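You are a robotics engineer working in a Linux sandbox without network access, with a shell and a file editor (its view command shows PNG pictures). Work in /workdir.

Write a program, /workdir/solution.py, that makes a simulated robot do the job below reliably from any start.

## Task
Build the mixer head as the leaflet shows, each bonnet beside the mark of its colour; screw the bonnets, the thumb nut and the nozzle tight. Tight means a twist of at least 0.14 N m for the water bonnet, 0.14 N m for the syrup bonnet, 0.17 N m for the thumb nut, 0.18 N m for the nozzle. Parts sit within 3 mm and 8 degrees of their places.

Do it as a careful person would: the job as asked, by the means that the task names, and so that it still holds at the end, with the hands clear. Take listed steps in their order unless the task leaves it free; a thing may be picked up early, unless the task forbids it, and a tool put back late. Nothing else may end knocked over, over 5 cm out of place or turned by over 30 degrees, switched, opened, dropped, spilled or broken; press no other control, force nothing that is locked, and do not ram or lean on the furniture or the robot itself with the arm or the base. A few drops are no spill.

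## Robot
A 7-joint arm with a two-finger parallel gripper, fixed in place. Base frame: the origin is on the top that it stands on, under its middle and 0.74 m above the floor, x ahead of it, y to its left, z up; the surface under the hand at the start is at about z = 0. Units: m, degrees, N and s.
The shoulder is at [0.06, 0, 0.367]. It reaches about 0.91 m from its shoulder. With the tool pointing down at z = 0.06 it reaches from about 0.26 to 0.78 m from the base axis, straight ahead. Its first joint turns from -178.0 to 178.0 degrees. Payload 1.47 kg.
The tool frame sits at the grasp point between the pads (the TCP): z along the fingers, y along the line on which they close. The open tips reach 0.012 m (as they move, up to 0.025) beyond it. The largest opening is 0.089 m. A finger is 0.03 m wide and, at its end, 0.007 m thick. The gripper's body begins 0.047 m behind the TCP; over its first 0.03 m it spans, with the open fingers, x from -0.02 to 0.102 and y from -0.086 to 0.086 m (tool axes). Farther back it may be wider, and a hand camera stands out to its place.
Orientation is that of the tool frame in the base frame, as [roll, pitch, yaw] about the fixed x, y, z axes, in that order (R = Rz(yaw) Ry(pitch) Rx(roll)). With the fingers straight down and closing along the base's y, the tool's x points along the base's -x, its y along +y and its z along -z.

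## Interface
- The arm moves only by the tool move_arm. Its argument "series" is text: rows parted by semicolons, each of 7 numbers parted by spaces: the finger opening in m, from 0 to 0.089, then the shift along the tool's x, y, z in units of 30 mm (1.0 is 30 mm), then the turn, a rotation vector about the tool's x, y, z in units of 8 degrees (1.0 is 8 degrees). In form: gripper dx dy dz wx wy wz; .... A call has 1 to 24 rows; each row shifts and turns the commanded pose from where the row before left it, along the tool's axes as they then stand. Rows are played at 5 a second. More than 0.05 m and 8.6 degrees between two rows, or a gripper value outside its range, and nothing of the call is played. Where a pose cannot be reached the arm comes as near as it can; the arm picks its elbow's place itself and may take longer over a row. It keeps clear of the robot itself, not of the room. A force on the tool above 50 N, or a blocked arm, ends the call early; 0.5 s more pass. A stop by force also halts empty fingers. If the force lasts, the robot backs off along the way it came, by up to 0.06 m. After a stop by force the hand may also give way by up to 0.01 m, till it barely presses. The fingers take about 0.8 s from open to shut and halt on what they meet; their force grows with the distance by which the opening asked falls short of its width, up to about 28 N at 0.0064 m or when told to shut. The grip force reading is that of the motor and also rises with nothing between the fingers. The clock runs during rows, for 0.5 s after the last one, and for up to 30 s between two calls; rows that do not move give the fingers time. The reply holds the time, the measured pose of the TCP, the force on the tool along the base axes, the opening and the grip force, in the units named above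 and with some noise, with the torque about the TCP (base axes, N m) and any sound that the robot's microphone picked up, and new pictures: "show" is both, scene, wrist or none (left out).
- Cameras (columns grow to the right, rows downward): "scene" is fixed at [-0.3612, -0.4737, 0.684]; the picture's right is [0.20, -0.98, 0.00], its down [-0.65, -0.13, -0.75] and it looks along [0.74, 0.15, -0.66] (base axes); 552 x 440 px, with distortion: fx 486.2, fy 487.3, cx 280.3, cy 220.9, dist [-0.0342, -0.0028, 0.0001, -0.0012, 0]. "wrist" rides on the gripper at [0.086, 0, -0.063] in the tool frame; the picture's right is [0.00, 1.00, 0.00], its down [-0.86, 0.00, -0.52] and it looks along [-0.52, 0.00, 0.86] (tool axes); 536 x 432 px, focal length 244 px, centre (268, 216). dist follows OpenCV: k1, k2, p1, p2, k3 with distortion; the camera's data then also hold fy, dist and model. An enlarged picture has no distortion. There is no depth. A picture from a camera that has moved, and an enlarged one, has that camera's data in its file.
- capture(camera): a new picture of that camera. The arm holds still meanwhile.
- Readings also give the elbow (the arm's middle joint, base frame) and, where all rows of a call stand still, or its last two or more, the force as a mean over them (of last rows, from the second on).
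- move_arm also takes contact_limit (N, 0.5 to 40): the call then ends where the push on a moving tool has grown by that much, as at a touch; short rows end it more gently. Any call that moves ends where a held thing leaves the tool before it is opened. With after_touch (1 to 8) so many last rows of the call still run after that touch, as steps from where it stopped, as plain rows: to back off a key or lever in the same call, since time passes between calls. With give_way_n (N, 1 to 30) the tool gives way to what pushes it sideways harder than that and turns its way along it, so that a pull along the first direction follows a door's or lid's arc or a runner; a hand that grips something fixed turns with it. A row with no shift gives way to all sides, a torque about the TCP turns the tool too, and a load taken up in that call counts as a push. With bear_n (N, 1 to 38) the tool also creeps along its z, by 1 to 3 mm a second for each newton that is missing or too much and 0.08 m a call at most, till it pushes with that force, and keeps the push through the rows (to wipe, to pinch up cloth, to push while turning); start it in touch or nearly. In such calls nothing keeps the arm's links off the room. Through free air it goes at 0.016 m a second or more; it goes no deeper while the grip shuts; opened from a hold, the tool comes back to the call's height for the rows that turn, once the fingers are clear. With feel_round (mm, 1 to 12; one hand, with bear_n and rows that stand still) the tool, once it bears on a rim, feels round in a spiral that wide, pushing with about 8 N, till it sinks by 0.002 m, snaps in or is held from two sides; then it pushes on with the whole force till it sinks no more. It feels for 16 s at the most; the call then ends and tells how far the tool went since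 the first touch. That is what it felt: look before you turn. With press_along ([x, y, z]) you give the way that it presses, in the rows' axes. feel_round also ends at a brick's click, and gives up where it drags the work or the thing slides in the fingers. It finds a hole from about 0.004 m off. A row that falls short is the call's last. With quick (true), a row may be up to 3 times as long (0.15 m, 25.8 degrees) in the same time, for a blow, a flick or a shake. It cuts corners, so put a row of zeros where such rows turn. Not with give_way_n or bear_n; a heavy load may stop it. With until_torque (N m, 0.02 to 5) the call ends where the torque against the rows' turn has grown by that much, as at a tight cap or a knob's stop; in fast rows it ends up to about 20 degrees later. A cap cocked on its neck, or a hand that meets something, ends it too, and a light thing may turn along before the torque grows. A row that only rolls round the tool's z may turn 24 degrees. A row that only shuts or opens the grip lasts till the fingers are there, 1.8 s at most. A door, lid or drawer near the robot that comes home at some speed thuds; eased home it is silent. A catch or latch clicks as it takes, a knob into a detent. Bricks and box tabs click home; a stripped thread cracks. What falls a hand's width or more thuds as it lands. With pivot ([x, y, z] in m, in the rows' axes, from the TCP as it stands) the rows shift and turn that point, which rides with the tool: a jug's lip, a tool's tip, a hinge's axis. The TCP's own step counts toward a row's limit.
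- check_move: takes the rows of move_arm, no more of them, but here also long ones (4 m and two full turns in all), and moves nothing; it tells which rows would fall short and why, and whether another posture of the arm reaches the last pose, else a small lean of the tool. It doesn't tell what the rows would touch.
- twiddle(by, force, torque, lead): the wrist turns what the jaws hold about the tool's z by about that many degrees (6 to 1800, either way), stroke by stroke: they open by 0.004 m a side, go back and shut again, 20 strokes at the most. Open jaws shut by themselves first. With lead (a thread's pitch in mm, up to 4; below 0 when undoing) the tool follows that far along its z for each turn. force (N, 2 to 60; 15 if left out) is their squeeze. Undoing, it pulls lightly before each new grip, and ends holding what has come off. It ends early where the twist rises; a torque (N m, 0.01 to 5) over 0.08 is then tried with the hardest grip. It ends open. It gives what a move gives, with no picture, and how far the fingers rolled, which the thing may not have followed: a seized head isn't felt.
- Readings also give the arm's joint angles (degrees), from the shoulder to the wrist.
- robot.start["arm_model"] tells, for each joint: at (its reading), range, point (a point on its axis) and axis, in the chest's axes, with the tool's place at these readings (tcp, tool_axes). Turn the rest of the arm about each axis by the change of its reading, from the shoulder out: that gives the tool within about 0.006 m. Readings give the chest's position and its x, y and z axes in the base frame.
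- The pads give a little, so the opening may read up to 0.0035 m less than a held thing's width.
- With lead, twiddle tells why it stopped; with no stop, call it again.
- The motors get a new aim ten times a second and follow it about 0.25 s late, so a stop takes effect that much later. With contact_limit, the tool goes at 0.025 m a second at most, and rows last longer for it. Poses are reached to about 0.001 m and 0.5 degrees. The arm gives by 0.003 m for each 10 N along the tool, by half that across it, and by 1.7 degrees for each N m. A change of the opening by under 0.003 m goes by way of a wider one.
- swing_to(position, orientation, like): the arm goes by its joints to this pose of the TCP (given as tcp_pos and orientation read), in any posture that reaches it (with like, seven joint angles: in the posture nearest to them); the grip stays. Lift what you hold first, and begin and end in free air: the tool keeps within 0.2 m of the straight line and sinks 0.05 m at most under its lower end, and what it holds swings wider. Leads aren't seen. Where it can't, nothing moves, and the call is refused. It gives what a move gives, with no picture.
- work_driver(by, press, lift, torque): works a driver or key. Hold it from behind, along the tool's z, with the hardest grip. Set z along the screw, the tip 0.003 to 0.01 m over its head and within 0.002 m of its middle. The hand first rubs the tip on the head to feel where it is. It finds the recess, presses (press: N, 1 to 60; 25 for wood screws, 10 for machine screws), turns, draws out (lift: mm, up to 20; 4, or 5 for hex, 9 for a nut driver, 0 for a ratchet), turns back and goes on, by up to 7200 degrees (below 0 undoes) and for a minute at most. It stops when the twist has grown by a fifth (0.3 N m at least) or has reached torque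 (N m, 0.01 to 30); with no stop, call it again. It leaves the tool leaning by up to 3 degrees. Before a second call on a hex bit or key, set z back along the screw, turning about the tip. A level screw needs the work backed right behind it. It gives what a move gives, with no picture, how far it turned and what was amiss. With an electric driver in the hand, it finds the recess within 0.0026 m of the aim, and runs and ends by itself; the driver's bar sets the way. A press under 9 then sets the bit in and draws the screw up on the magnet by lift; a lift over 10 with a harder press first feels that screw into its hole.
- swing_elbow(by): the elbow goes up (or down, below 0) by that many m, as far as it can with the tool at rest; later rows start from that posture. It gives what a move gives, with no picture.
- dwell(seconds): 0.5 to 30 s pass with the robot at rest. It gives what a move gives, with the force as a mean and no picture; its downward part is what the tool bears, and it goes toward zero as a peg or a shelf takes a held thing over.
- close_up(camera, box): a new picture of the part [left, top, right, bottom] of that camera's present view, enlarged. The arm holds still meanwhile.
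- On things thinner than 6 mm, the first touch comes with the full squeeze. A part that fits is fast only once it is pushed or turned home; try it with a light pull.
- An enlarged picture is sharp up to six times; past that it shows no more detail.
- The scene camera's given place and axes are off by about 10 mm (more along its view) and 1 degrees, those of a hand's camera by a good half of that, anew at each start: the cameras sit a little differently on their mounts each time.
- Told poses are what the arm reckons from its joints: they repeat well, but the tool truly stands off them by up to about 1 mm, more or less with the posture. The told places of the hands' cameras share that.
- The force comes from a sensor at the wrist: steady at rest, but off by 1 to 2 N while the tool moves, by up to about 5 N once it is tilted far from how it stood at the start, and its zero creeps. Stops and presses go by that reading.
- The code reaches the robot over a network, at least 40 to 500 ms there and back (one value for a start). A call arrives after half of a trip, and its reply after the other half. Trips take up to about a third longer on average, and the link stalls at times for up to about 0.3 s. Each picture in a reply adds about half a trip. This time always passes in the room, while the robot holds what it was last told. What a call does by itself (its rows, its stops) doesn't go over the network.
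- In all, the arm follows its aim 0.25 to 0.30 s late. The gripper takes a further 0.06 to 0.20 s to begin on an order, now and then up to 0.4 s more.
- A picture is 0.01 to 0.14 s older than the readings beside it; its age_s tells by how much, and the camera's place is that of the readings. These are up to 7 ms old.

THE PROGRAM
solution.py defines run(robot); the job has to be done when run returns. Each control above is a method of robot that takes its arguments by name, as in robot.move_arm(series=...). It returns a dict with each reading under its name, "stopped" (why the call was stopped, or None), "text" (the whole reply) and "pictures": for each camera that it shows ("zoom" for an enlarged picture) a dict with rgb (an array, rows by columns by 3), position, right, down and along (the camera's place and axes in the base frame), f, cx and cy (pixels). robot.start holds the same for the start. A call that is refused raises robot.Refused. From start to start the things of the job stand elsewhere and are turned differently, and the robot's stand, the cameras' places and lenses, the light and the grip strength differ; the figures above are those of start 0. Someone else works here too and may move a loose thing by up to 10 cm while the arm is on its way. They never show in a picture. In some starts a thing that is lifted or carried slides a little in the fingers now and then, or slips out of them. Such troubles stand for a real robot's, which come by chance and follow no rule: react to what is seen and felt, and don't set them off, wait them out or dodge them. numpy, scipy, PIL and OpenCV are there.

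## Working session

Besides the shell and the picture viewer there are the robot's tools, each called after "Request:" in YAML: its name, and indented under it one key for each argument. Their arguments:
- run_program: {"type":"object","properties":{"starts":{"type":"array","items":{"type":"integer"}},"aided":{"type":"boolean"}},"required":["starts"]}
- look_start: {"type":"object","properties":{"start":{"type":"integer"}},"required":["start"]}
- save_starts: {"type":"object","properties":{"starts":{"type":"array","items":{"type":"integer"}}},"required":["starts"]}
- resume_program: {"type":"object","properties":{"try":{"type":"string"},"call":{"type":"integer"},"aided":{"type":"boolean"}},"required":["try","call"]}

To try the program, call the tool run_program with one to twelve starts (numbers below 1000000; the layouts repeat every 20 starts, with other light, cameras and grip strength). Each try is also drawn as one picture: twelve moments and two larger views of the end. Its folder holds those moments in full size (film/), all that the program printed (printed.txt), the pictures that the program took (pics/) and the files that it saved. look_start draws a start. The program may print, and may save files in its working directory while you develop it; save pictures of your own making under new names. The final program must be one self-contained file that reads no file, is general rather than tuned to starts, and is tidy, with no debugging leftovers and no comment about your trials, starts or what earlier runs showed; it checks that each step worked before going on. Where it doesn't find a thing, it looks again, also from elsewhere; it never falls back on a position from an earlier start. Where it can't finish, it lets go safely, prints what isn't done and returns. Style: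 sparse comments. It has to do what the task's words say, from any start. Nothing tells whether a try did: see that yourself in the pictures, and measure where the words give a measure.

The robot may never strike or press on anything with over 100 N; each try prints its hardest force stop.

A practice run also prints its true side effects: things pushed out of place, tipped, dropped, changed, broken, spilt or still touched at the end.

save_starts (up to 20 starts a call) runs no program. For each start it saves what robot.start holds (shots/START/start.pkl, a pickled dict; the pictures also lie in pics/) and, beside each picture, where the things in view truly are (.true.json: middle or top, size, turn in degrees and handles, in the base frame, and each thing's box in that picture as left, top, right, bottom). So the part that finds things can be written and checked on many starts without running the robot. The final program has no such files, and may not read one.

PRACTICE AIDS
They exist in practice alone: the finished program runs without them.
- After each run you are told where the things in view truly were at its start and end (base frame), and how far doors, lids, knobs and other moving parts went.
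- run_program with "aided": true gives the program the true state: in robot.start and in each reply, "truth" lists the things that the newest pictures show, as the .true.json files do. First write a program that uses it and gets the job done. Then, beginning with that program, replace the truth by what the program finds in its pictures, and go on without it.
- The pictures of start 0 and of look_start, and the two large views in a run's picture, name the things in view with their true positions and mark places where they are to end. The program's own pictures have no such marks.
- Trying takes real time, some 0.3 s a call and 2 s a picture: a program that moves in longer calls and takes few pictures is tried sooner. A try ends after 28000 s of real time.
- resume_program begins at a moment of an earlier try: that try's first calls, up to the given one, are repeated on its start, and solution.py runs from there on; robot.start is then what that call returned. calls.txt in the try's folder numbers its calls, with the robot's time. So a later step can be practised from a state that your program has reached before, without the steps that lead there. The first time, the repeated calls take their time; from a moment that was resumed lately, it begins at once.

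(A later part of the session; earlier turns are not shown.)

```bash
cd /workdir; cat src/c_view.py src/d_body.py
```

```text
# ---------------------------------------------------------------- pictures and edge fitting

def camera_pose(picture):
    axes = np.array([picture["right"], picture["down"], picture["along"]]).T
    return frame(Rotation.from_matrix(axes).as_matrix(), picture["position"])


def nudge(change):
    return frame(turn(change[3:]), change[:3])


class Lens:
    """A pinhole camera at a pose."""

    def __init__(self, pose, f, middle, size):
        self.pose, self.f, self.middle, self.size = pose, f, np.array(middle, float), np.array(size)

    @property
    def eye(self):
        return self.pose[:3, 3]

    def project(self, points):
        p = (points - self.eye) @ self.pose[:3, :3]
        return self.middle + self.f * p[..., :2] / np.maximum(p[..., 2:], 1e-3)

    def normals(self, points, tangents):
        pixels = self.project(points)
        along = unit(self.project(points + 1e-5 * tangents) - pixels)
        return pixels, along[:, ::-1] * [1, -1]

    def inside(self, pixels, border=3):
        return ((pixels >= border) & (pixels < self.size - border)).all(-1)

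    def onto(self, pixels, height):
        """Where the pixels' rays meet a level plane."""
        rays = (pixels - self.middle) / self.f @ self.pose[:3, :2].T + self.pose[:3, 2]
        return self.eye + rays * (height - self.eye[2]) / np.minimum(rays[..., 2:], -1e-3)

    def pixel(self, point):
        """The size of a pixel at a point."""
        return ((point - self.eye) @ self.pose[:3, 2]) / self.f


def sample(image, pixels):
    uv = np.asarray(pixels, np.float32).reshape(-1, 2)
    padded = np.zeros((-(-len(uv) // 1024) * 1024, 2), np.float32)
    padded[:len(uv)] = uv
    values = cv2.remap(image, padded.reshape(-1, 1024, 2), None, cv2.INTER_LINEAR, borderMode=cv2.BORDER_REPLICATE)
    return values.reshape(len(padded), -1)[:len(uv)].reshape(np.shape(pixels)[:-1] + image.shape[2:])


class View(Lens):
    def __init__(self, picture, mount=np.eye(4), hand=()):
        self.rgb, self.told, self.hand = picture["rgb"], camera_pose(picture), hand
        super().__init__(self.told @ mount, picture["f"], (picture["cx"], picture["cy"]), self.rgb.shape[1::-1])
        self.image = cv2.GaussianBlur(self.rgb.astype(np.float32), (0, 0), 0.8)

    def contrast(self, pixels, normals, reach):
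        """The colour step at each half pixel across the expected edges."""
        offsets = span(-reach - 1, reach + 1, 0.5)
        across = pixels[:, None] + offsets[:, None] * normals[:, None]
        colours = np.mean([sample(self.image, across + side * normals[:, None, ::-1] * [1, -1])
                           for side in (-1.5, 0, 1.5)], 0)
        return offsets[1:-1], np.linalg.norm(colours[:, 2:] - colours[:, :-2], axis=2)

    def edges(self, points, tangents, reach):
        """The nearest clear edge for each outline point: its pixel, its normal and a weight."""
        pixels, normals = self.normals(points, tangents)
        offsets, step = self.contrast(pixels, normals, reach)
        peak = (step[:, 1:-1] >= step[:, 2:]) & (step[:, 1:-1] > step[:, :-2])
        merit = peak * np.sqrt(step[:, 1:-1]) * np.exp(-0.5 * (offsets[1:-1] / (0.6 * reach)) ** 2)
        i, j = np.arange(len(step)), merit.argmax(1) + 1
        before, top, after = step[i, j - 1], step[i, j], step[i, j + 1]
        offset = offsets[j] + 0.25 * np.clip((before - after) / (before - 2 * top + after - 1e-9), -1, 1)
        weight = np.clip((top - 2) / 8, 0, 1) * self.inside(pixels) * peak.any(1)
        return pixels + offset[:, None] * normals, normals, weight


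def ring(x, y, z, radius, count=32):
    """Points and tangents round a level circle."""
    a = (np.arange(count) + 0.5) * 2 * np.pi / count
    return np.stack([x + radius * np.cos(a), y + radius * np.sin(a), z + 0 * a, -np.sin(a), np.cos(a), 0 * a], 1)


def stroke(a, b, step):
    a, b = np.array(a, float), np.array(b, float)
    count = int(np.linalg.norm(b - a) / step) + 1
    points = a + (np.arange(count)[:, None] + 0.7) / (count + 0.4) * (b - a)
    return np.hstack([points, np.tile(unit(b - a), (count, 1))])


def rectangle(x, y, z, half_x, half_y, step, corner=0):
    sides = [((x - half_x + corner, y + s * half_y, z), (x + half_x - corner, y + s * half_y, z)) for s in (-1, 1)]
    sides += [((x + s * half_x, y - half_y + corner, z), (x + s * half_x, y + half_y - corner, z)) for s in (-1, 1)]
    return np.vstack([stroke(a, b, step) for a, b in sides])


def in_metres(*curves):
    return np.vstack(curves) * [MM, MM, MM, 1, 1, 1]


def placed(T, curve):
    return apply(T, curve[:, :3]), curve[:, 3:] @ T[:3, :3].T


def hidden(points, eye, solids):
    """Which points lie behind one of the solids."""
    covered = np.zeros(len(points), bool)
    rays, far = unit(eye - points), np.linalg.norm(eye - points, axis=1)
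    for solid in solids:
        radius = np.linalg.norm(solid.half)
        mid = ((solid.pose[:3, 3] - points) * rays).sum(1)
        near = np.linalg.norm(points + mid[:, None] * rays - solid.pose[:3, 3], axis=1) < radius
        near = np.flatnonzero(near & (mid > -radius) & ~covered)
        if len(near):
            depth = np.clip(mid[near, None] + radius * np.linspace(-1, 1, 25), 2 * MM, far[near, None])
            covered[near] = solid.distance(points[near, None] + depth[..., None] * rays[near, None]).min(1) < -0.4 * MM
    return covered


def solve(residuals, x, scale, rounds=3):
    """Robust Gauss-Newton; residuals(x) gives the measured terms and the prior terms."""
    measured, prior = residuals(x)
    base = np.r_[measured, prior]
    J = np.array([(np.concatenate(residuals(x + d)) - base) / 1e-6 for d in np.eye(len(x)) * 1e-6]).T
    step = np.zeros(len(x))
    for _ in range(rounds):
        weight = np.r_[1 / (1 + ((base + J @ step)[:len(measured)] / scale) ** 2), np.ones(len(prior))]
        step = -np.linalg.solve(J.T @ (J * weight[:, None]), J.T @ (base * weight))
    return x + step


# ---------------------------------------------------------------- the valve body (mm; x toward SYRUP, y toward the posts)

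DECK, SOCKET_TOP, BOSS_TOP, POST_TOP, STUD_TOP = 40.0, 50.0, 52.0, 80.0, 90.0
LABEL = (66.0, 15.75, 19.95, 11.9)
SOCKET, BOSS, POST = (66.0, -20.0), (0.0, -24.0), (24.0, 40.0)
BODY_EDGES = in_metres(*[rectangle(s * LABEL[0], LABEL[1], DECK + 0.45, *LABEL[2:], 2.7) for s in (-1, 1)],
                       *[ring(s * SOCKET[0], SOCKET[1], SOCKET_TOP - 0.1, 9.5) for s in (-1, 1)],
                       ring(*BOSS, BOSS_TOP - 0.2, 7.9), ring(*BOSS, BOSS_TOP - 0.2, 20.75))
LABEL_MIDDLES = np.array([[-LABEL[0], LABEL[1], DECK], [LABEL[0], LABEL[1], DECK]]) * MM


def body_solids(T):
    return [block(T, (-92, 92), (-60, 60), (0, DECK)), block(T, (-103, 103), (-70, 70), (0, 6)),
            block(T, (-127, 127), (-13, 13), (0, 9)), drum(T, *BOSS, 21, DECK, BOSS_TOP),
            drum(T, 0, POST[1], 3, DECK, STUD_TOP),
            *[drum(T, s * SOCKET[0], SOCKET[1], 12.5, DECK, SOCKET_TOP) for s in (-1, 1)],
            *[drum(T, s * POST[0], POST[1], 5, DECK, POST_TOP) for s in (-1, 1)]]


def blobs(mask, least):
    count, _, stats, middles = cv2.connectedComponentsWithStats(mask.astype(np.uint8))
    keep = np.flatnonzero(stats[:, 4] >= least)
    return middles[keep[keep > 0]], stats[keep[keep > 0]]


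def find_labels(view):
    """The pixels of the blue and the red label with a plain deck round them, and the body's pose; or None."""
    r, g, b = np.moveaxis(view.image + 4, -1, 0)
    size = max(3, int(view.f / 120) | 1)
    found = [], []
    for strength in (1.0, 1.25, 1.6):
        masks = (b > 1.08 * strength * r) & (b > g), (r > 1.4 * strength * g) & (b > 0.7 * g)
        for spots, mask in zip(found, masks):
            middles, stats = blobs(cv2.morphologyEx(mask.astype(np.uint8), cv2.MORPH_CLOSE, np.ones((size, size))), 20)
            corners = [view.onto(middles + step, DECK * MM) for step in ((0, 0), (1, 0), (0, 1))]
            area = stats[:, 4] * np.abs(cross(corners[1] - corners[0], corners[2] - corners[0])[:, 2])
            misfit = np.abs(np.log(area / (4 * LABEL[2] * LABEL[3] * MM * MM) + 1e-9))
            spots += [spot for spot in zip(middles, corners[0], misfit) if spot[2] < 0.7]
    plain = np.vstack([grid(span(-80, 80, 13), [-52], [DECK]), grid([-35, 35], span(-38, 12, 8), [DECK]),
                       grid([-78, -57, 57, 78], [40, 50], [DECK])]) * MM
    best, choice = 0.5, None
    for blue_pixel, blue, blue_misfit in found[0]:
        for red_pixel, red, red_misfit in found[1]:
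            if abs(np.linalg.norm(red - blue) / MM - 2 * LABEL[0]) < 12:
                T = flat(*(red + blue)[:2] / 2, heading(red - blue)) @ flat(0, -LABEL[1] * MM)
                colours = sample(view.image, view.project(apply(T, plain))) + 4
                usual = np.median(colours, 0)
                merit = np.mean(np.abs(np.log(colours / usual)).max(1) < 0.15) * (usual[0] > usual[2] > 50)
                merit -= 0.2 * (blue_misfit + red_misfit)
                if merit > best:
                    best, choice = merit, (np.array([blue_pixel, red_pixel]), T)
    return choice


def fit_mount(views, labels, body):
    """The hand camera's true seat and the body's pose, from views of the body from several sides."""
    def settle(x):
        for view in views:
            view.pose = view.told @ nudge(x[:6])
        return body @ flat(x[6], x[7], np.degrees(x[8]))

    def prior(x):
        return np.r_[x[:3] / 0.005, x[3:6] / 0.01]

    def by_labels(x):
        T = settle(x)
        return np.concatenate([(v.project(apply(T, LABEL_MIDDLES)) - u).ravel() for v, u in zip(views, labels)]), prior(x)

    def by_edges(x):
        points = apply(settle(x), BODY_EDGES[:, :3])
        return np.concatenate([((v.project(points) - u) * n).sum(1) * w for v, (u, n, w) in zip(views, seen)]), prior(x)

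    x = np.zeros(9)
    for scale in (50, 5, 2):
        x = solve(by_labels, x, scale)
    for reach in (6, 4, 3, 2):
        T = settle(x)
        seen = [view.edges(*placed(T, BODY_EDGES), reach) for view in views]
        x = solve(by_edges, x, 0.2 * reach)
    misses = np.abs(by_edges(x)[0])
    return nudge(x[:6]), settle(x), np.median(misses[misses > 0])
```

```bash
cd /workdir; cat src/e_shapes.py src/f_parts.py
```

```text
# ---------------------------------------------------------------- the parts' shapes

BOARD, RAIL = 12.0, 20.0


class Shape:
    """What is common to the parts; a part's frame has its origin at the foot and z up as it is to be fitted."""

    marks = np.zeros((0, 6))

    def seen(self, points, eye):
        rays = unit(eye - points)
        steps = np.r_[0.3 * MM, 0.8 * MM, np.arange(1.5 * MM, np.hypot(self.height, 2 * self.radius), 2 * MM)]
        return ~self.contains(points[:, None] + steps[:, None] * rays[:, None]).any(1)

    def outline(self, pose, eye, step, marked=False):
        """Points and tangents, in the part's frame, of the edges that show from the eye; step is their spacing."""
        eye = apply(inverse(pose), eye)
        curves = np.vstack([self.curves(eye, step), self.marks if marked else Shape.marks])
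        return curves[self.seen(curves[:, :3], eye)]

    @property
    def middle(self):
        return UP * self.height / 2


class Round(Shape):
    """A turned part, from its outer and inner profile as heights and radii in mm; marks are lines on its surface."""

    def __init__(self, outer, inner=(), marks=()):
        self.marks = in_metres(Shape.marks, *marks)
        self.outer, self.inner = np.array(outer) * MM, np.array(inner).reshape(-1, 2) * MM
        self.height, self.radius = self.outer[-1, 0], self.outer[:, 1].max()
        self.spins = span(0, 345, 15)
        self.hull = np.vstack([ring(0, 0, z, r, 12)[:, :3] for z, r in self.outer[np.diff(self.outer[:, 1], prepend=0) >= 0]])
        self.rings, self.drums = [], []
        for (z0, r0), (z1, r1) in zip(outer, outer[1:]):
            if z1 - z0 > 2:
                merged = self.drums and abs(self.drums[-1][0] - r0) < 1.5
                radius, low, _ = self.drums.pop() if merged else (0, max(0, z0 - 1.2), 0)
                self.drums.append((max(radius, r0, r1), low, min(outer[-1][0], z1 + (2 if z1 + 2 >= outer[-1][0] else 0.6))))
        for profile in (self.outer, self.inner):
            if len(profile):
                slopes = heading(np.vstack([[0, 1], np.abs(np.diff(profile, axis=0)), [0, 1]]))
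                self.rings += [corner for corner, bend in zip(profile, np.diff(slopes)) if abs(bend) > 20]

    def solids(self, pose):
        return [drum(pose, 0, 0, *sizes) for sizes in self.drums]

    def contains(self, p):
        z, r = p[..., 2], np.hypot(p[..., 0], p[..., 1])
        bore = np.interp(z, *self.inner.T, left=-1, right=-1) if len(self.inner) else -1
        return (z > 2e-5) & (z < self.height - 2e-5) & (r < np.interp(z, *self.outer.T) - 5e-5) & (r > bore + 5e-5)

    def curves(self, eye, step):
        curves = [ring(0, 0, z, r, int(2 * np.pi * r / step) + 4) for z, r in self.rings]
        for (z0, r0), (z1, r1) in zip(self.outer, self.outer[1:]):
            if z1 - z0 > 2 * MM:
                lean = (r0 + (r1 - r0) * (eye[2] - z0) / (z1 - z0)) / max(np.hypot(*eye[:2]), 1e-6)
                for side in (-1, 1) if abs(lean) < 1 else ():
                    way = about("z", heading(eye) + side * np.degrees(np.arccos(lean)))[:, 0]
                    curves.append(stroke(way * r0 + UP * z0, way * r1 + UP * z1, step))
        return np.vstack(curves)


class Plate(Shape):
    """A flat bar with holes along its x."""

    def __init__(self, half_x, half_y, thickness, holes):
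        self.half, self.holes = np.array([half_x, half_y]) * MM, np.array(holes) * MM
        self.height, self.radius = thickness * MM, np.linalg.norm(self.half)
        self.spins = np.array([0.0, 180.0])
        self.hull = grid(np.linspace(-half_x, half_x, 7), (-half_y, half_y), (0, thickness)) * MM

    def solids(self, pose):
        return [Solid(pose @ frame(p=self.middle), (*self.half, self.height / 2))]

    def contains(self, p):
        inside = (np.abs(p[..., :2]) < self.half - 5e-5).all(-1) & (p[..., 2] > 2e-5) & (p[..., 2] < self.height - 2e-5)
        for x, r in self.holes:
            inside &= np.hypot(p[..., 0] - x, p[..., 1]) > r + 5e-5
        return inside

    def curves(self, eye, step):
        curves = []
        for z in (0, self.height):
            curves += [ring(x, 0, z, r, int(2 * np.pi * r / step) + 4) for x, r in self.holes]
            curves.append(rectangle(0, 0, z, *self.half, step, 4 * MM))
        return np.vstack(curves)


class Valve(Shape):
    """The body's deck with its labels, sockets, boss and posts."""

    height, radius = 2 * DECK * MM, 15 * MM

    def __init__(self):
        socket = Round([(0, 12.5), (9.4, 12.5), (10, 11.9)], [(0, 9.4), (9.4, 9.4), (10, 10)])
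        boss = Round([(0, 21), (11.4, 21), (12, 20.4)], [(0, 7.7), (11.4, 7.7), (12, 8.3)])
        post = Round([(0, 4.9), (38.5, 4.9), (40, 3.4)])
        self.pieces = [(boss, BOSS), (Round([(0, 2.95), (49, 2.95), (50, 2)]), (0, POST[1]))]
        self.pieces += [(piece, (s * x, y)) for s in (-1, 1) for piece, (x, y) in ((socket, SOCKET), (post, POST))]

    def outline(self, pose, eye, step):
        curves = [in_metres(rectangle(s * LABEL[0], LABEL[1], DECK + 0.45, *LABEL[2:], step / MM)) for s in (-1, 1)]
        for piece, place in self.pieces:
            shift = np.array([*place, DECK]) * MM
            curve = piece.outline(pose @ frame(p=shift), eye, step)
            curves.append(curve[curve[:, 2] > MM] + np.r_[shift, 0, 0, 0])
        return np.vstack(curves)


class Board(Shape):
    """A parts board with its holes and rails, in mm."""

    height, radius = BOARD * MM, 30 * MM

    def __init__(self, half_x, half_y, holes, rails=()):
        self.half, self.holes, self.rails = (half_x, half_y), holes, rails

    def solids(self, pose):
        pieces = [(0, 0, *self.half, BOARD)] + [(*rail, RAIL) for rail in self.rails]
        return [block(pose, (x - a, x + a), (y - b, y + b), (0, top)) for x, y, a, b, top in pieces]

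    def outline(self, pose, eye, step):
        return in_metres(rectangle(0, 0, BOARD - 0.3, *self.half, step / MM, 8),
                         *[ring(x, y, BOARD, r, int(6 * r * MM / step) + 4) for x, y, r in self.holes],
                         *[rectangle(x, y, RAIL - 0.3, a, b, step / MM) for x, y, a, b in self.rails])


class Leaflet(Shape):
    """The leaflet on its stand, from the middle of its lower edge."""

    height, radius, half, slope = 0.0, 60 * MM, (210, 0), 0.62

    def solids(self, pose):
        return [block(pose, (-220, 220), (self.slope * z - 8, 200), (z, z + 20)) for z in range(0, 280, 20)]

    def outline(self, pose, eye, step):
        return in_metres(stroke((-210, 0, 1), (210, 0, 1), step / MM),
                         *[stroke((x, 0, 1), (x, 40 * self.slope, 41), step / MM) for x in (-210, 210)])


def showing(shape, pose, view, solids, step):
    """The part's outline as far as nothing hides it in the view."""
    curve = shape.outline(pose, view.eye, step)
    points = apply(pose, curve[:, :3])
    return curve[view.inside(view.project(points)) & ~hidden(points, view.eye, [*solids, *view.hand])]


def fit_pose(shape, pose, views, solids, axes, slack, reaches=(1.6, 1.0, 0.6, 0.35)):
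    """Moves a part's pose onto the edges in the views; slack is its freedom along and about the axes (mm, degrees)."""
    pivot = frame(axes, apply(pose, shape.middle))
    slack = np.r_[np.array(slack[:3]) * MM, np.radians(slack[3:])]

    def posed(x):
        return pivot @ nudge(x) @ inverse(pivot) @ pose

    def residuals(x):
        T = posed(x)
        return np.concatenate([((view.project(apply(T, points)) - pixels) * normals).sum(1) * weights
                               for view, points, pixels, normals, weights in seen]), x / slack

    x = np.zeros(6)
    for reach in reaches:
        T, seen = posed(x), []
        for view in views:
            pixel = view.pixel(pivot[:3, 3])
            curve = showing(shape, T, view, solids, max(3 * pixel, shape.radius / 10))
            if len(curve) and pixel > 0:
                width = max(1.5, round(2 * reach * MM / pixel) / 2)
                pixels, normals, weights = view.edges(*placed(T, curve), width)
                seen.append((view, curve[:, :3], pixels, normals, weights / width))
        if seen:
            x = solve(residuals, x, 0.25)
    return posed(x)


# ---------------------------------------------------------------- the parts and their seats

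class Kind:
    """A sort of part: its shape, the heights between which it is gripped and its width there (mm),
    the tilts at which it can rest, and its colour as log ratios of red and of blue to green."""

    def __init__(self, name, shape, band, width, tilts, colour=(0, 0), count=1, two_way=False):
        self.name, self.shape, self.width, self.tilts = name, shape, width * MM, tilts
        self.colour, self.count, self.two_way = np.array(colour), count, two_way
        if isinstance(shape, Plate):
            self.band, self.enough = grid(span(-34, 34, 2), [0], np.linspace(*band, 9)) * MM, 0.35
        else:
            self.band, self.enough = grid([0], [0], np.linspace(*band, 21)) * MM, min(1.0, 20 / (band[1] - band[0]))
        across = np.linspace(-shape.radius, shape.radius, 21)
        flesh = grid(across, across, np.linspace(0.05, 0.95, 7) * shape.height)
        flesh = flesh[shape.contains(flesh)]
        self.flesh = flesh[np.random.default_rng(0).permutation(len(flesh))[:40]]

    def rests(self):
        """The ways in which the part can be turned when at rest."""
        turns = []
        for tilt in self.tilts:
            headings = span(0, 170 if self.two_way else 350, 10) if tilt % 180 or isinstance(self.shape, Plate) else [0]
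            turns += [about("z", way) @ about("y", tilt) for way in headings]
        return turns

    def depth(self, R):
        """How far the middle is above the lowest point."""
        return -((self.shape.hull - self.shape.middle) @ R[2]).min()


VALVE, LEAFLET = Valve(), Leaflet()
BLACK_BOARD = Board(100, 100, [(x, y, r) for x, r in ((-60, 9.8), (0, 6.3), (60, 8.3)) for y in (0, -50)])
GREY_BOARD = Board(110, 100, [(0, 55, 8.3)], [(-68, -55, 6, 33)] + [(x, -62, 4, 16) for x in (15, 45, 75)])
CAP = Round([(0, 15.9), (0.6, 16.5), (55.5, 16.5), (57, 15)], [(0, 13.65), (0.6, 13.05), (52, 13.05)],
            [ring(0, 0, 30.5, 16.5, 20)] + [stroke((x, y, 33), (x, y, 52), 6) for x, y in ring(0, 0, 0, 16.5, 12)[:, :2]])
SLEEVE = Kind("sleeve", Round([(0, 8.4), (0.6, 9), (33.4, 9), (34, 8.4)], [(0, 6.7), (0.6, 6.1), (33.4, 6.1), (34, 6.7)]),
              (0, 34), 18, (0, 90), (0.02, -0.04), 2, True)
PISTON = Kind("piston", Round([(0, 4.35), (1.2, 5.55), (26, 5.55), (26, 7.5), (26.5, 8), (34.9, 8), (35.4, 7.5), (35.4, 3.6),
                               (42.2, 3.6), (43.4, 2.4)]), (26, 35.4), 16, (0, 85), (0.44, 0.1), 2)
SPRING = Kind("spring", Round([(0, 7), (20, 7)], [(0, 5.5), (20, 5.5)], [ring(0, 0, z, 7, 16) for z in span(2.5, 17.5, 2.5)]),
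              (0, 20), 14, (0, 90), count=2, two_way=True)
WATER = Kind("water bonnet", CAP, (0, 56), 33, (0, 90, 180), (-0.45, 0.52))
SYRUP = Kind("syrup bonnet", CAP, (0, 56), 33, (0, 90, 180), (1.14, 0.08))
COIL = Kind("coil", Round([(0, 15.35), (0.6, 15.95), (3.4, 15.95), (3.4, 15.45), (26.6, 15.45), (26.6, 15.95), (29.4, 15.95),
                           (30, 15.35)], [(0, 6.1), (0.6, 5.5), (29.4, 5.5), (30, 6.1)]), (0, 30), 32, (0, 90), (0.5, -0.35), 2, True)
YOKE = Kind("yoke", Plate(39.9, 11.85, 4, [(-24, 5.85), (0, 3.85), (24, 5.85)]), (0, 4), 24, (0,), two_way=True)
NUT = Kind("thumb nut", Round([(0, 7.1), (0.6, 7.7), (5, 7.7), (5, 11.9), (5.6, 12.5), (15.4, 12.5), (16, 11.9)],
                              [(0, 3.9), (0.6, 3.3), (15.4, 3.3), (16, 3.9)]), (5, 16), 24.5, (0, 90, 180), (0.25, -0.99))
SEAL = Kind("seal", Round([(0, 26.4), (0.6, 27), (4.4, 27), (5, 26.4)], [(0, 22), (5, 22)]), (0, 5), 54, (0,), (0.77, -0.41),
            two_way=True)
DIFFUSER = Kind("diffuser", Round([(0, 6.3), (1, 7.3), (11, 7.3), (11, 16), (12, 17), (19.8, 17), (20.8, 16), (20.8, 7),
                                   (40, 7), (42, 5.1)]), (22, 40), 14, (0, 45, 90, 116))
NOZZLE = Kind("nozzle", Round([(0, 26.1), (16, 26.1), (17.8, 24.85), (39.5, 24.85), (68.1, 21), (70, 19.2)],
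                              [(0, 22), (40, 22), (67.9, 17), (70, 19.2)]), (18, 42), 52, (0, 90, 180), (0.05, -0.09))
PLAIN = (YOKE, NOZZLE, SLEEVE, SPRING)
KINDS = (WATER, SYRUP, SEAL, NUT, PISTON, COIL, DIFFUSER) + PLAIN


class Seat:
    """Where a part goes: the height of its foot when home and when it first meets something, in mm."""

    def __init__(self, kind, place, home, entry, torque=None, drop=0.0):
        self.kind, self.place, self.home, self.entry, self.torque, self.drop = kind, place, home, entry, torque, drop
        self.thing = None

    def pose(self, body, height):
        return body @ frame(p=np.array([*self.place, height]) * MM)


def seats():
    """The steps of the leaflet, in their order."""
    sockets = [(s * SOCKET[0], SOCKET[1]) for s in (-1, 1)]
    stud = (0, POST[1])
    return [*[Seat(SLEEVE, place, 28, SOCKET_TOP) for place in sockets],
            *[Seat(PISTON, place, 36, 62, drop=2) for place in sockets],
            *[Seat(SPRING, place, 71.3, 79.4) for place in sockets],
            *[Seat(kind, place, DECK, 91.4, 0.14) for kind, place in zip((WATER, SYRUP), sockets)],
            *[Seat(COIL, (s * POST[0], POST[1]), DECK, POST_TOP) for s in (-1, 1)],
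            Seat(YOKE, stud, 70, STUD_TOP, drop=2), Seat(NUT, stud, 74, STUD_TOP, 0.17),
            Seat(SEAL, BOSS, DECK, BOSS_TOP, drop=1.5), Seat(DIFFUSER, BOSS, 41, BOSS_TOP), Seat(NOZZLE, BOSS, 45, 83, 0.18)]


class Thing:
    def __init__(self, kind, pose):
        self.kind, self.pose, self.in_hand, self.seat = kind, pose, None, None

    @property
    def middle(self):
        return apply(self.pose, self.kind.shape.middle)

    def solids(self):
        return self.kind.shape.solids(self.pose)

    def balls(self, pose):
        points = apply(pose, self.kind.shape.hull)
        return np.c_[points, np.zeros(len(points))]


def turned_over(shape, pose):
    return pose @ frame(about("x", 180), UP * shape.height)


def levelled(shape, pose):
    """The same pose of a round part, spun so that its y is level."""
    if isinstance(shape, Plate):
        return pose
    axis = pose[:3, 2]
    return frame(about("z", heading(axis)) @ about("y", angle(axis, UP)), pose[:3, 3])
```

```bash
cd /workdir; cat src/g_find.py src/h_cell.py
```

```text
# ---------------------------------------------------------------- finding things in pictures

GRAIN = 0.0007


def blur(image, sigma):
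    if sigma < 6:
        return cv2.GaussianBlur(image, (0, 0), sigma)
    small = cv2.resize(image, None, fx=0.25, fy=0.25, interpolation=cv2.INTER_AREA)
    return cv2.resize(cv2.GaussianBlur(small, (0, 0), sigma / 4), image.shape[1::-1])


def edge_flow(logs):
    """Edges as vectors at twice their angle, of about unit length where they are clear."""
    gx, gy = (cv2.Sobel(logs, -1, 1 - i, i) / 8 for i in (0, 1))
    xx, xy, yy = (gx * gx).sum(2), (gx * gy).sum(2), (gy * gy).sum(2)
    return np.dstack([xx - yy, 2 * xy]) / (xx + yy + max(0.022 ** 2, 6 * np.median(xx + yy)))[..., None]


def doubled(normals):
    return np.stack([normals[:, 0] ** 2 - normals[:, 1] ** 2, 2 * normals[:, 0] * normals[:, 1]], 1)


class Cues(Lens):
    """A view at a set grain, as maps of its edges and of where each sort of part may be."""

    def __init__(self, view, point, grain=GRAIN):
        size = np.round(view.size * min(1, view.pixel(point) / grain)).astype(int)
        scale = size[0] / view.size[0]
        super().__init__(view.pose, view.f * scale, (view.middle + 0.5) * size / view.size - 0.5, size)
        rgb = blur(cv2.resize(view.rgb.astype(np.float32), size.tolist(), interpolation=cv2.INTER_AREA), 0.7)
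        self.view, self.grain, self.maps, logs = view, grain, {}, np.log(rgb + 8)
        self.flow = edge_flow(np.log(rgb + 20))
        self.busy, self.open = np.linalg.norm(self.flow, axis=2), np.pad(np.ones(size[::-1] - 4, np.uint8), 2)
        self.chroma = logs[..., ::2] - logs[..., 1:2] - np.float32([0.025, -0.065])
        self.dark = np.clip((np.percentile(logs[..., 1], 85) - logs.max(2) - 0.6) / 0.4, 0, 1)
        self.mask(view.hand)

    def tint(self, kind):
        strength = np.linalg.norm(kind.colour)
        way = kind.colour / strength if strength > 0.2 else np.array([0, 1])
        off = (self.chroma - kind.colour) @ np.array([way / max(0.33 * strength, 0.16), way[::-1] * [1, -1] / (0.1 + 0.07 * strength)]).T
        like = np.exp(-0.5 * (off ** 2).sum(2))
        if kind is COIL:
            return np.maximum(like, self.dark * np.exp(-0.5 * (self.chroma ** 2).sum(2) / 0.2 ** 2))
        if kind is SPRING:
            return like * blur(self.busy, 1.2 * GRAIN / self.grain)
        return like * (self.dark if kind is DIFFUSER else 1 - 0.7 * self.dark if kind in (SLEEVE, YOKE) else 1)

    def paint(self, corners, value):
        pixels = np.clip(self.project(corners), -9999, 9999)
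        cv2.fillConvexPoly(self.open, cv2.convexHull(np.round(pixels).astype(np.int32)), value)
        self.maps = {}

    def mask(self, solids):
        """Takes known things out of the picture; the plain top of a wide, low one stays in."""
        for solid in sorted(solids, key=lambda solid: solid.top):
            corners = solid.corners(1.5 * MM)
            if ((corners - self.eye) @ self.pose[:3, 2]).min() > 0:
                self.paint(corners, 0)
                if solid.top < 0.045 and solid.half[:2].min() > 0.05 and solid.half[0] < 0.12:
                    self.paint(apply(solid.pose, grid((-1, 1), (-1, 1), [1]) * (solid.half - [0.005, 0.005, 0])), 1)

    def layers(self, kind):
        if kind not in self.maps:
            self.maps[kind] = np.dstack([blur(self.flow, 0.6), self.tint(kind), self.open]).astype(np.float32) * self.open[..., None]
        return self.maps[kind]

    def promise(self, kind):
        """A map that is high at the middle of such a part."""
        layers, size = self.layers(kind), np.clip(kind.shape.radius * 0.7, 0.006, 0.018) / GRAIN
        flow, tint = blur(layers[..., :2], size), blur(layers[..., 2], 0.7 * size)
        lumps = blur(np.linalg.norm(layers[..., :2], axis=2), size) - np.linalg.norm(flow, axis=2)
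        return lumps * tint * (tint if kind in PLAIN else np.maximum(tint - blur(tint, 2 * size), 0.05 * tint))

    def match(self, kind, R, middles):
        """For a part turned by R with its middle at each of the points, which are near one another: means of the
        edges along its outline and of its colour inside and outside, each with the share of it that is in view."""
        shape, centre = kind.shape, middles.mean(0)
        pose, layers = frame(R, centre - R @ shape.middle), self.layers(kind)
        shifts = (self.project(middles) - self.project(centre))[:, None].astype(np.float32)
        pixels, normals = self.normals(*placed(pose, shape.outline(pose, self.eye, max(shape.radius, shape.height / 2) / 5, True)))
        border = cv2.convexHull(self.project(apply(pose, shape.hull)).astype(np.float32))[:, 0]
        border += 4 * GRAIN / self.grain * unit(border - border.mean(0))
        flesh = self.project(apply(pose, kind.flesh))
        values = sample(layers, np.vstack([pixels, flesh, border]).astype(np.float32) + shifts)
        values[:, :len(pixels), 2] = (values[:, :len(pixels), :2] * doubled(normals)).sum(2)
        return [part[..., 2:].mean(1).T for part in np.split(values, [len(pixels), -len(border)], 1)]


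def merit(kind, R, middles, cues):
    sums, shares = np.swapaxes(np.sum([cue.match(kind, R, middles) for cue in cues], 0), 0, 1)
    edges, inside, outside = (sums + [[0], [0], [0.15]]) / (shares + 0.15)
    if kind is SPRING:
        return 0.6 * edges + 0.6 * (inside - outside)
    return edges * np.minimum(inside + 0.4, 1) + (0.3 * (inside - outside) if kind not in PLAIN else 0)


def watchers(cues, point, radius, solids, most=3):
    """The views that show the place best."""
    box = point + grid((-radius, 0, radius), (-radius, 0, radius), [0])
    shares = np.array([cue.inside(cue.project(box)).mean() for cue in cues])
    for i in np.flatnonzero(shares > 0.5):
        shares[i] -= hidden(box, cues[i].eye, [*solids, *cues[i].view.hand]).mean()
    return [cues[i] for i in np.argsort(-shares, kind="stable")[:most] if shares[i] > max(0.5, shares.max() - 0.25)]


def best_pose(kind, cues, options):
    """The best merit and pose among options, each a turn with points for the part's middle."""
    best = -np.inf, None
    for R, middles in options:
        merits = merit(kind, R, middles, cues)
        if merits.max() > best[0]:
            best = merits.max(), frame(R, middles[merits.argmax()] - R @ kind.shape.middle)
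    return best


def climb(kind, cues, pose, axes, shifts, spins, scales=(1, 1, 0.5, 0.25)):
    """Searches round a pose in ever finer steps, by up to so many mm along and degrees about the axes."""
    for scale in scales:
        steps = grid(*[np.linspace(-d, d, 2 * int(np.ceil(d / 2)) + 1) * scale * MM for d in shifts])
        turns = turn(np.radians(grid(*[np.linspace(-w, w, 2 * int(np.ceil(w / 6)) + 1) * scale for w in spins])) @ axes.T)
        middles = apply(pose, kind.shape.middle) + steps @ axes.T
        score, pose = best_pose(kind, cues, [(R @ pose[:3, :3], middles) for R in turns])
    return score, pose


def top_view(cues, body, height, xs, ys):
    """Edge flow and darkness of a level plane, on a grid in the body's frame."""
    fine = [span(axis[0] - MM, axis[-1] + MM, MM) for axis in (ys, xs)]
    points = apply(body, grid(*fine, [height])[:, [1, 0, 2]]).reshape(len(fine[0]), len(fine[1]), 3)
    total, weight = 0, 0.3
    for cue in cues:
        pixels = cue.project(points)
        flow = edge_flow(sample(np.log(cue.view.image + 20), cue.view.project(points)))
        shown = cue.inside(pixels)[..., None].astype(np.float32)
        total, weight = total + shown * np.dstack([flow, sample(cue.dark, pixels)]), weight + shown
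    return blur(cv2.resize((total / weight).astype(np.float32), (len(xs), len(ys)), interpolation=cv2.INTER_AREA), 0.7)


def find_flat(shape, cues, body, ys, yaws, darkness):
    """The pose of a board or of the leaflet, by its outline and by how much its darkness counts."""
    step = 3 * MM
    n = int(np.hypot(*shape.half) * MM / step) + 4
    xs, ys = np.arange(-0.45 - n * step, 0.45 + n * step, step), np.arange(ys[0] - n * step, ys[1] + n * step, step)
    plane = top_view(cues, body, shape.height, xs, ys)
    curve = shape.outline(np.eye(4), UP, step)
    curve = curve[curve[:, 2] < shape.height + 2 * MM]
    face = grid(*[np.linspace(-0.8, 0.8, 9) * half * MM for half in shape.half], [0])
    best = -np.inf, None
    for yaw in yaws:
        points, tangents = placed(flat(0, 0, yaw), curve)
        stencil = np.zeros((2 * n + 1, 2 * n + 1, 3), np.float32)
        column, row = np.round(points[:, :2] / step).astype(int).T + n
        stencil[row, column, :2] = -doubled(tangents) / len(curve)
        column, row = np.round(apply(flat(0, 0, yaw), face)[:, :2] / step).astype(int).T + n
        stencil[row, column, 2] = darkness / len(face)
        _, score, _, (column, row) = cv2.minMaxLoc(cv2.matchTemplate(plane, stencil, cv2.TM_CCORR))
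        if score > best[0]:
            best = score, body @ flat(xs[column + n], ys[row + n], yaw)
    views = [cue.view for cue in cues]
    return best[0], fit_pose(shape, best[1], views, body_solids(body), np.eye(3), (9, 9, 0.01, 0.01, 0.01, 3), (6, 4, 2.5, 1.5))


# ---------------------------------------------------------------- moving about and looking

OVERHEAD = 0.085


class Cell:
    """The arm, its hand camera and what is known of the bench."""

    def __init__(self, robot):
        self.robot, self.arm = robot, Arm(robot)
        picture = robot.start["pictures"]["wrist"]
        self.native = Lens(inverse(self.arm.pose) @ camera_pose(picture), picture["f"],
                           (picture["cx"], picture["cy"]), picture["rgb"].shape[1::-1])
        self.mount, self.body, self.furniture, self.things, self.held = np.eye(4), None, [], [], None

    @property
    def seat(self):
        return self.native.pose @ self.mount

    def solids(self, but=()):
        loose = [solid for thing in self.things if thing is not self.held and thing not in but for solid in thing.solids()]
        return STAND + self.furniture + loose

    def balls(self):
        """The hand as it is now, with what it holds."""
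        return np.vstack([hand_balls(self.arm.opening)] + [thing.balls(thing.in_hand) for thing in [self.held] if thing])

    def room(self, poses, balls, but=(), joints=None, limit=0.03):
        """How far the hand and the arm stay from everything at each pose."""
        points, solids = apply(poses, balls[:, :3]), self.solids(but)
        least = np.minimum(clearance(points, balls[:, 3], solids, limit), (points[..., 2] - balls[:, 3]).min(1))
        if joints is not None:
            points = arm_balls(joints)
            least = np.minimum(least, np.minimum(clearance(points, 0.055, solids, limit), points[..., 2].min(1) - 0.055))
        return least

    def raised(self, pose, height):
        """A pose at that height or above it with a free straight way to the given one, or None."""
        if pose[2, 3] > height - 0.01:
            return pose
        inward = unit((SHOULDER - pose[:3, 3]) * [1, 1, 0])
        for aside in (0, 0.03, -0.04, 0.07, -0.1):
            way = UP * (height - pose[2, 3]) + inward * aside
            poses = np.array([moved(pose, step * way) for step in np.linspace(0, 1, 25)])
            joints, reached = posture(poses)
            room = self.room(poses, self.balls(), joints=joints)
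            if room.min() >= min(room[0] - MM, 0.015) and (reached.all() or not reached[0] and aside == 0):
                return poses[-1]
        return None

    def can_swing(self, finish):
        start = self.arm.joints
        joints = np.linspace(start, finish, int(np.abs(finish - start).max() / 2) + 3)
        poses = forward(joints)[0]
        room = self.room(poses, self.balls(), joints=joints)
        need = [room[end] - MM + 0.15 * np.linalg.norm(poses[:, :3, 3] - poses[end, :3, 3], axis=1) for end in (0, -1)]
        balls = self.balls()
        high = (apply(poses, balls[:, :3])[..., 2] - balls[:, 3]).min() > OVERHEAD
        return high and (room >= np.minimum(np.minimum(*need), 0.018)).all()

    def travel(self, goal):
        """Goes straight up as far as needed, swings over and comes straight down."""
        for height in (0, 0.14, 0.18, 0.23, 0.3, 0.4):
            above = self.raised(goal, height)
            for lift in (0, height):
                start = self.raised(self.arm.aim, lift)
                if start is not None and start is not self.arm.aim:
                    self.heed(self.arm.line(start))
                for end in (goal, above):
                    if end is not None and self.can_swing(posture(end)[0][0]):
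                        self.heed(self.arm.swing(end, posture(end)[0][0]))
                        if end is not goal:
                            self.heed(self.arm.line(goal, step=0.02, **({"contact_limit": 8} if self.held else {})))
                        return
        raise Trouble("no clear way")

    def heed(self, stopped):
        if stopped:
            raise Trouble(f"the arm was stopped: {stopped}")

    def sight(self, target, distance, slant=0, toward=None, roll=None, thing=None):
        """A free pose whose camera looks at the target, about slant degrees off the vertical."""
        yaw, pitch, side, scale = grid(span(0, 340, 20), (-30, -15, 0, 15, 27, 42, 57), (-25, 0, 25), (1, 1.25)).T
        R = about("z", yaw) @ DOWN @ about("y", pitch) @ about("x", side)
        look = R @ self.seat[:3, :3] @ unit(np.array([0, -0.08, 1]))
        poses = frame(R, target - look * (distance * scale)[:, None] - R @ self.seat[:3, 3])
        joints, reached = posture(poses)
        cost = ((angle(look, -UP) - slant) / 15) ** 2 + 6 * (scale - 1) + (joints[:, 4] / 70) ** 2
        cost += np.abs((joints - self.arm.joints) * [1.5, 1.5, 0, 1, 1, 1, 0.8]).max(1) / 60
        balls = self.balls()
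        reached &= (apply(poses, balls[:, :3])[..., 2] - balls[:, 3]).min(1) > OVERHEAD + 0.01
        if toward is not None:
            cost += (angle(-look * [1, 1, 0], toward) / 40) ** 2
        if roll is not None:
            cost += ((joints[:, 6] - roll) / 20) ** 2 + (side / 20) ** 2
        order = np.flatnonzero(reached)[np.argsort(cost[reached])]
        for i in order[:150]:
            if self.room(poses[i:i + 1], balls, joints=joints[i:i + 1])[0] > 0.02:
                eye = (poses[i] @ self.seat)[:3, 3]
                if thing is None or not hidden(apply(thing.pose, thing.kind.flesh), eye, self.solids([thing])).mean() > 0.2:
                    return poses[i]
        raise Trouble("no place to look from")

    def shoot(self, points, least=0.0):
        """An enlarged picture that holds the points."""
        lens = self.native
        pixels = Lens(self.arm.pose @ self.seat, lens.f, lens.middle, lens.size).project(points)
        low, high = pixels.min(0), pixels.max(0)
        half = lens.size / 2 * np.clip(max(((high - low) / lens.size).max(), least), 1 / 6, 0.95)
        middle = np.clip((low + high) / 2, half, lens.size - half)
        box = np.clip(np.r_[middle - half, middle + half], 0, np.tile(lens.size, 2))
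        try:
            picture = self.robot.close_up(camera="wrist", box=box.tolist())["pictures"]["zoom"]
        except self.robot.Refused as refusal:
            raise Trouble(f"no picture: {refusal}")
        tool = camera_pose(picture) @ inverse(lens.pose)
        view = View(picture, self.mount, finger_solids(tool, self.arm.opening))
        view.tool = tool
        return view

    def around(self, point, radius):
        """Corners of a square that faces the camera."""
        axes = (self.arm.pose @ self.seat)[:3, :2]
        return point + grid((-radius, radius), (-0.8 * radius, 0.8 * radius)) @ axes.T


def leaflet_zone(body):
    """Where the leaflet may stand, till it has been seen."""
    return [block(body, (-360, 360), (170 + 0.4 * z, 600), (z, z + 55)) for z in range(0, 270, 55)]


def wall(body):
    """The wall behind the leaflet and the robot."""
    return block(body, (-1500, 1500), (max(430, inverse(body)[1, 3] / MM + 150), 1500), (0, 1500))
```

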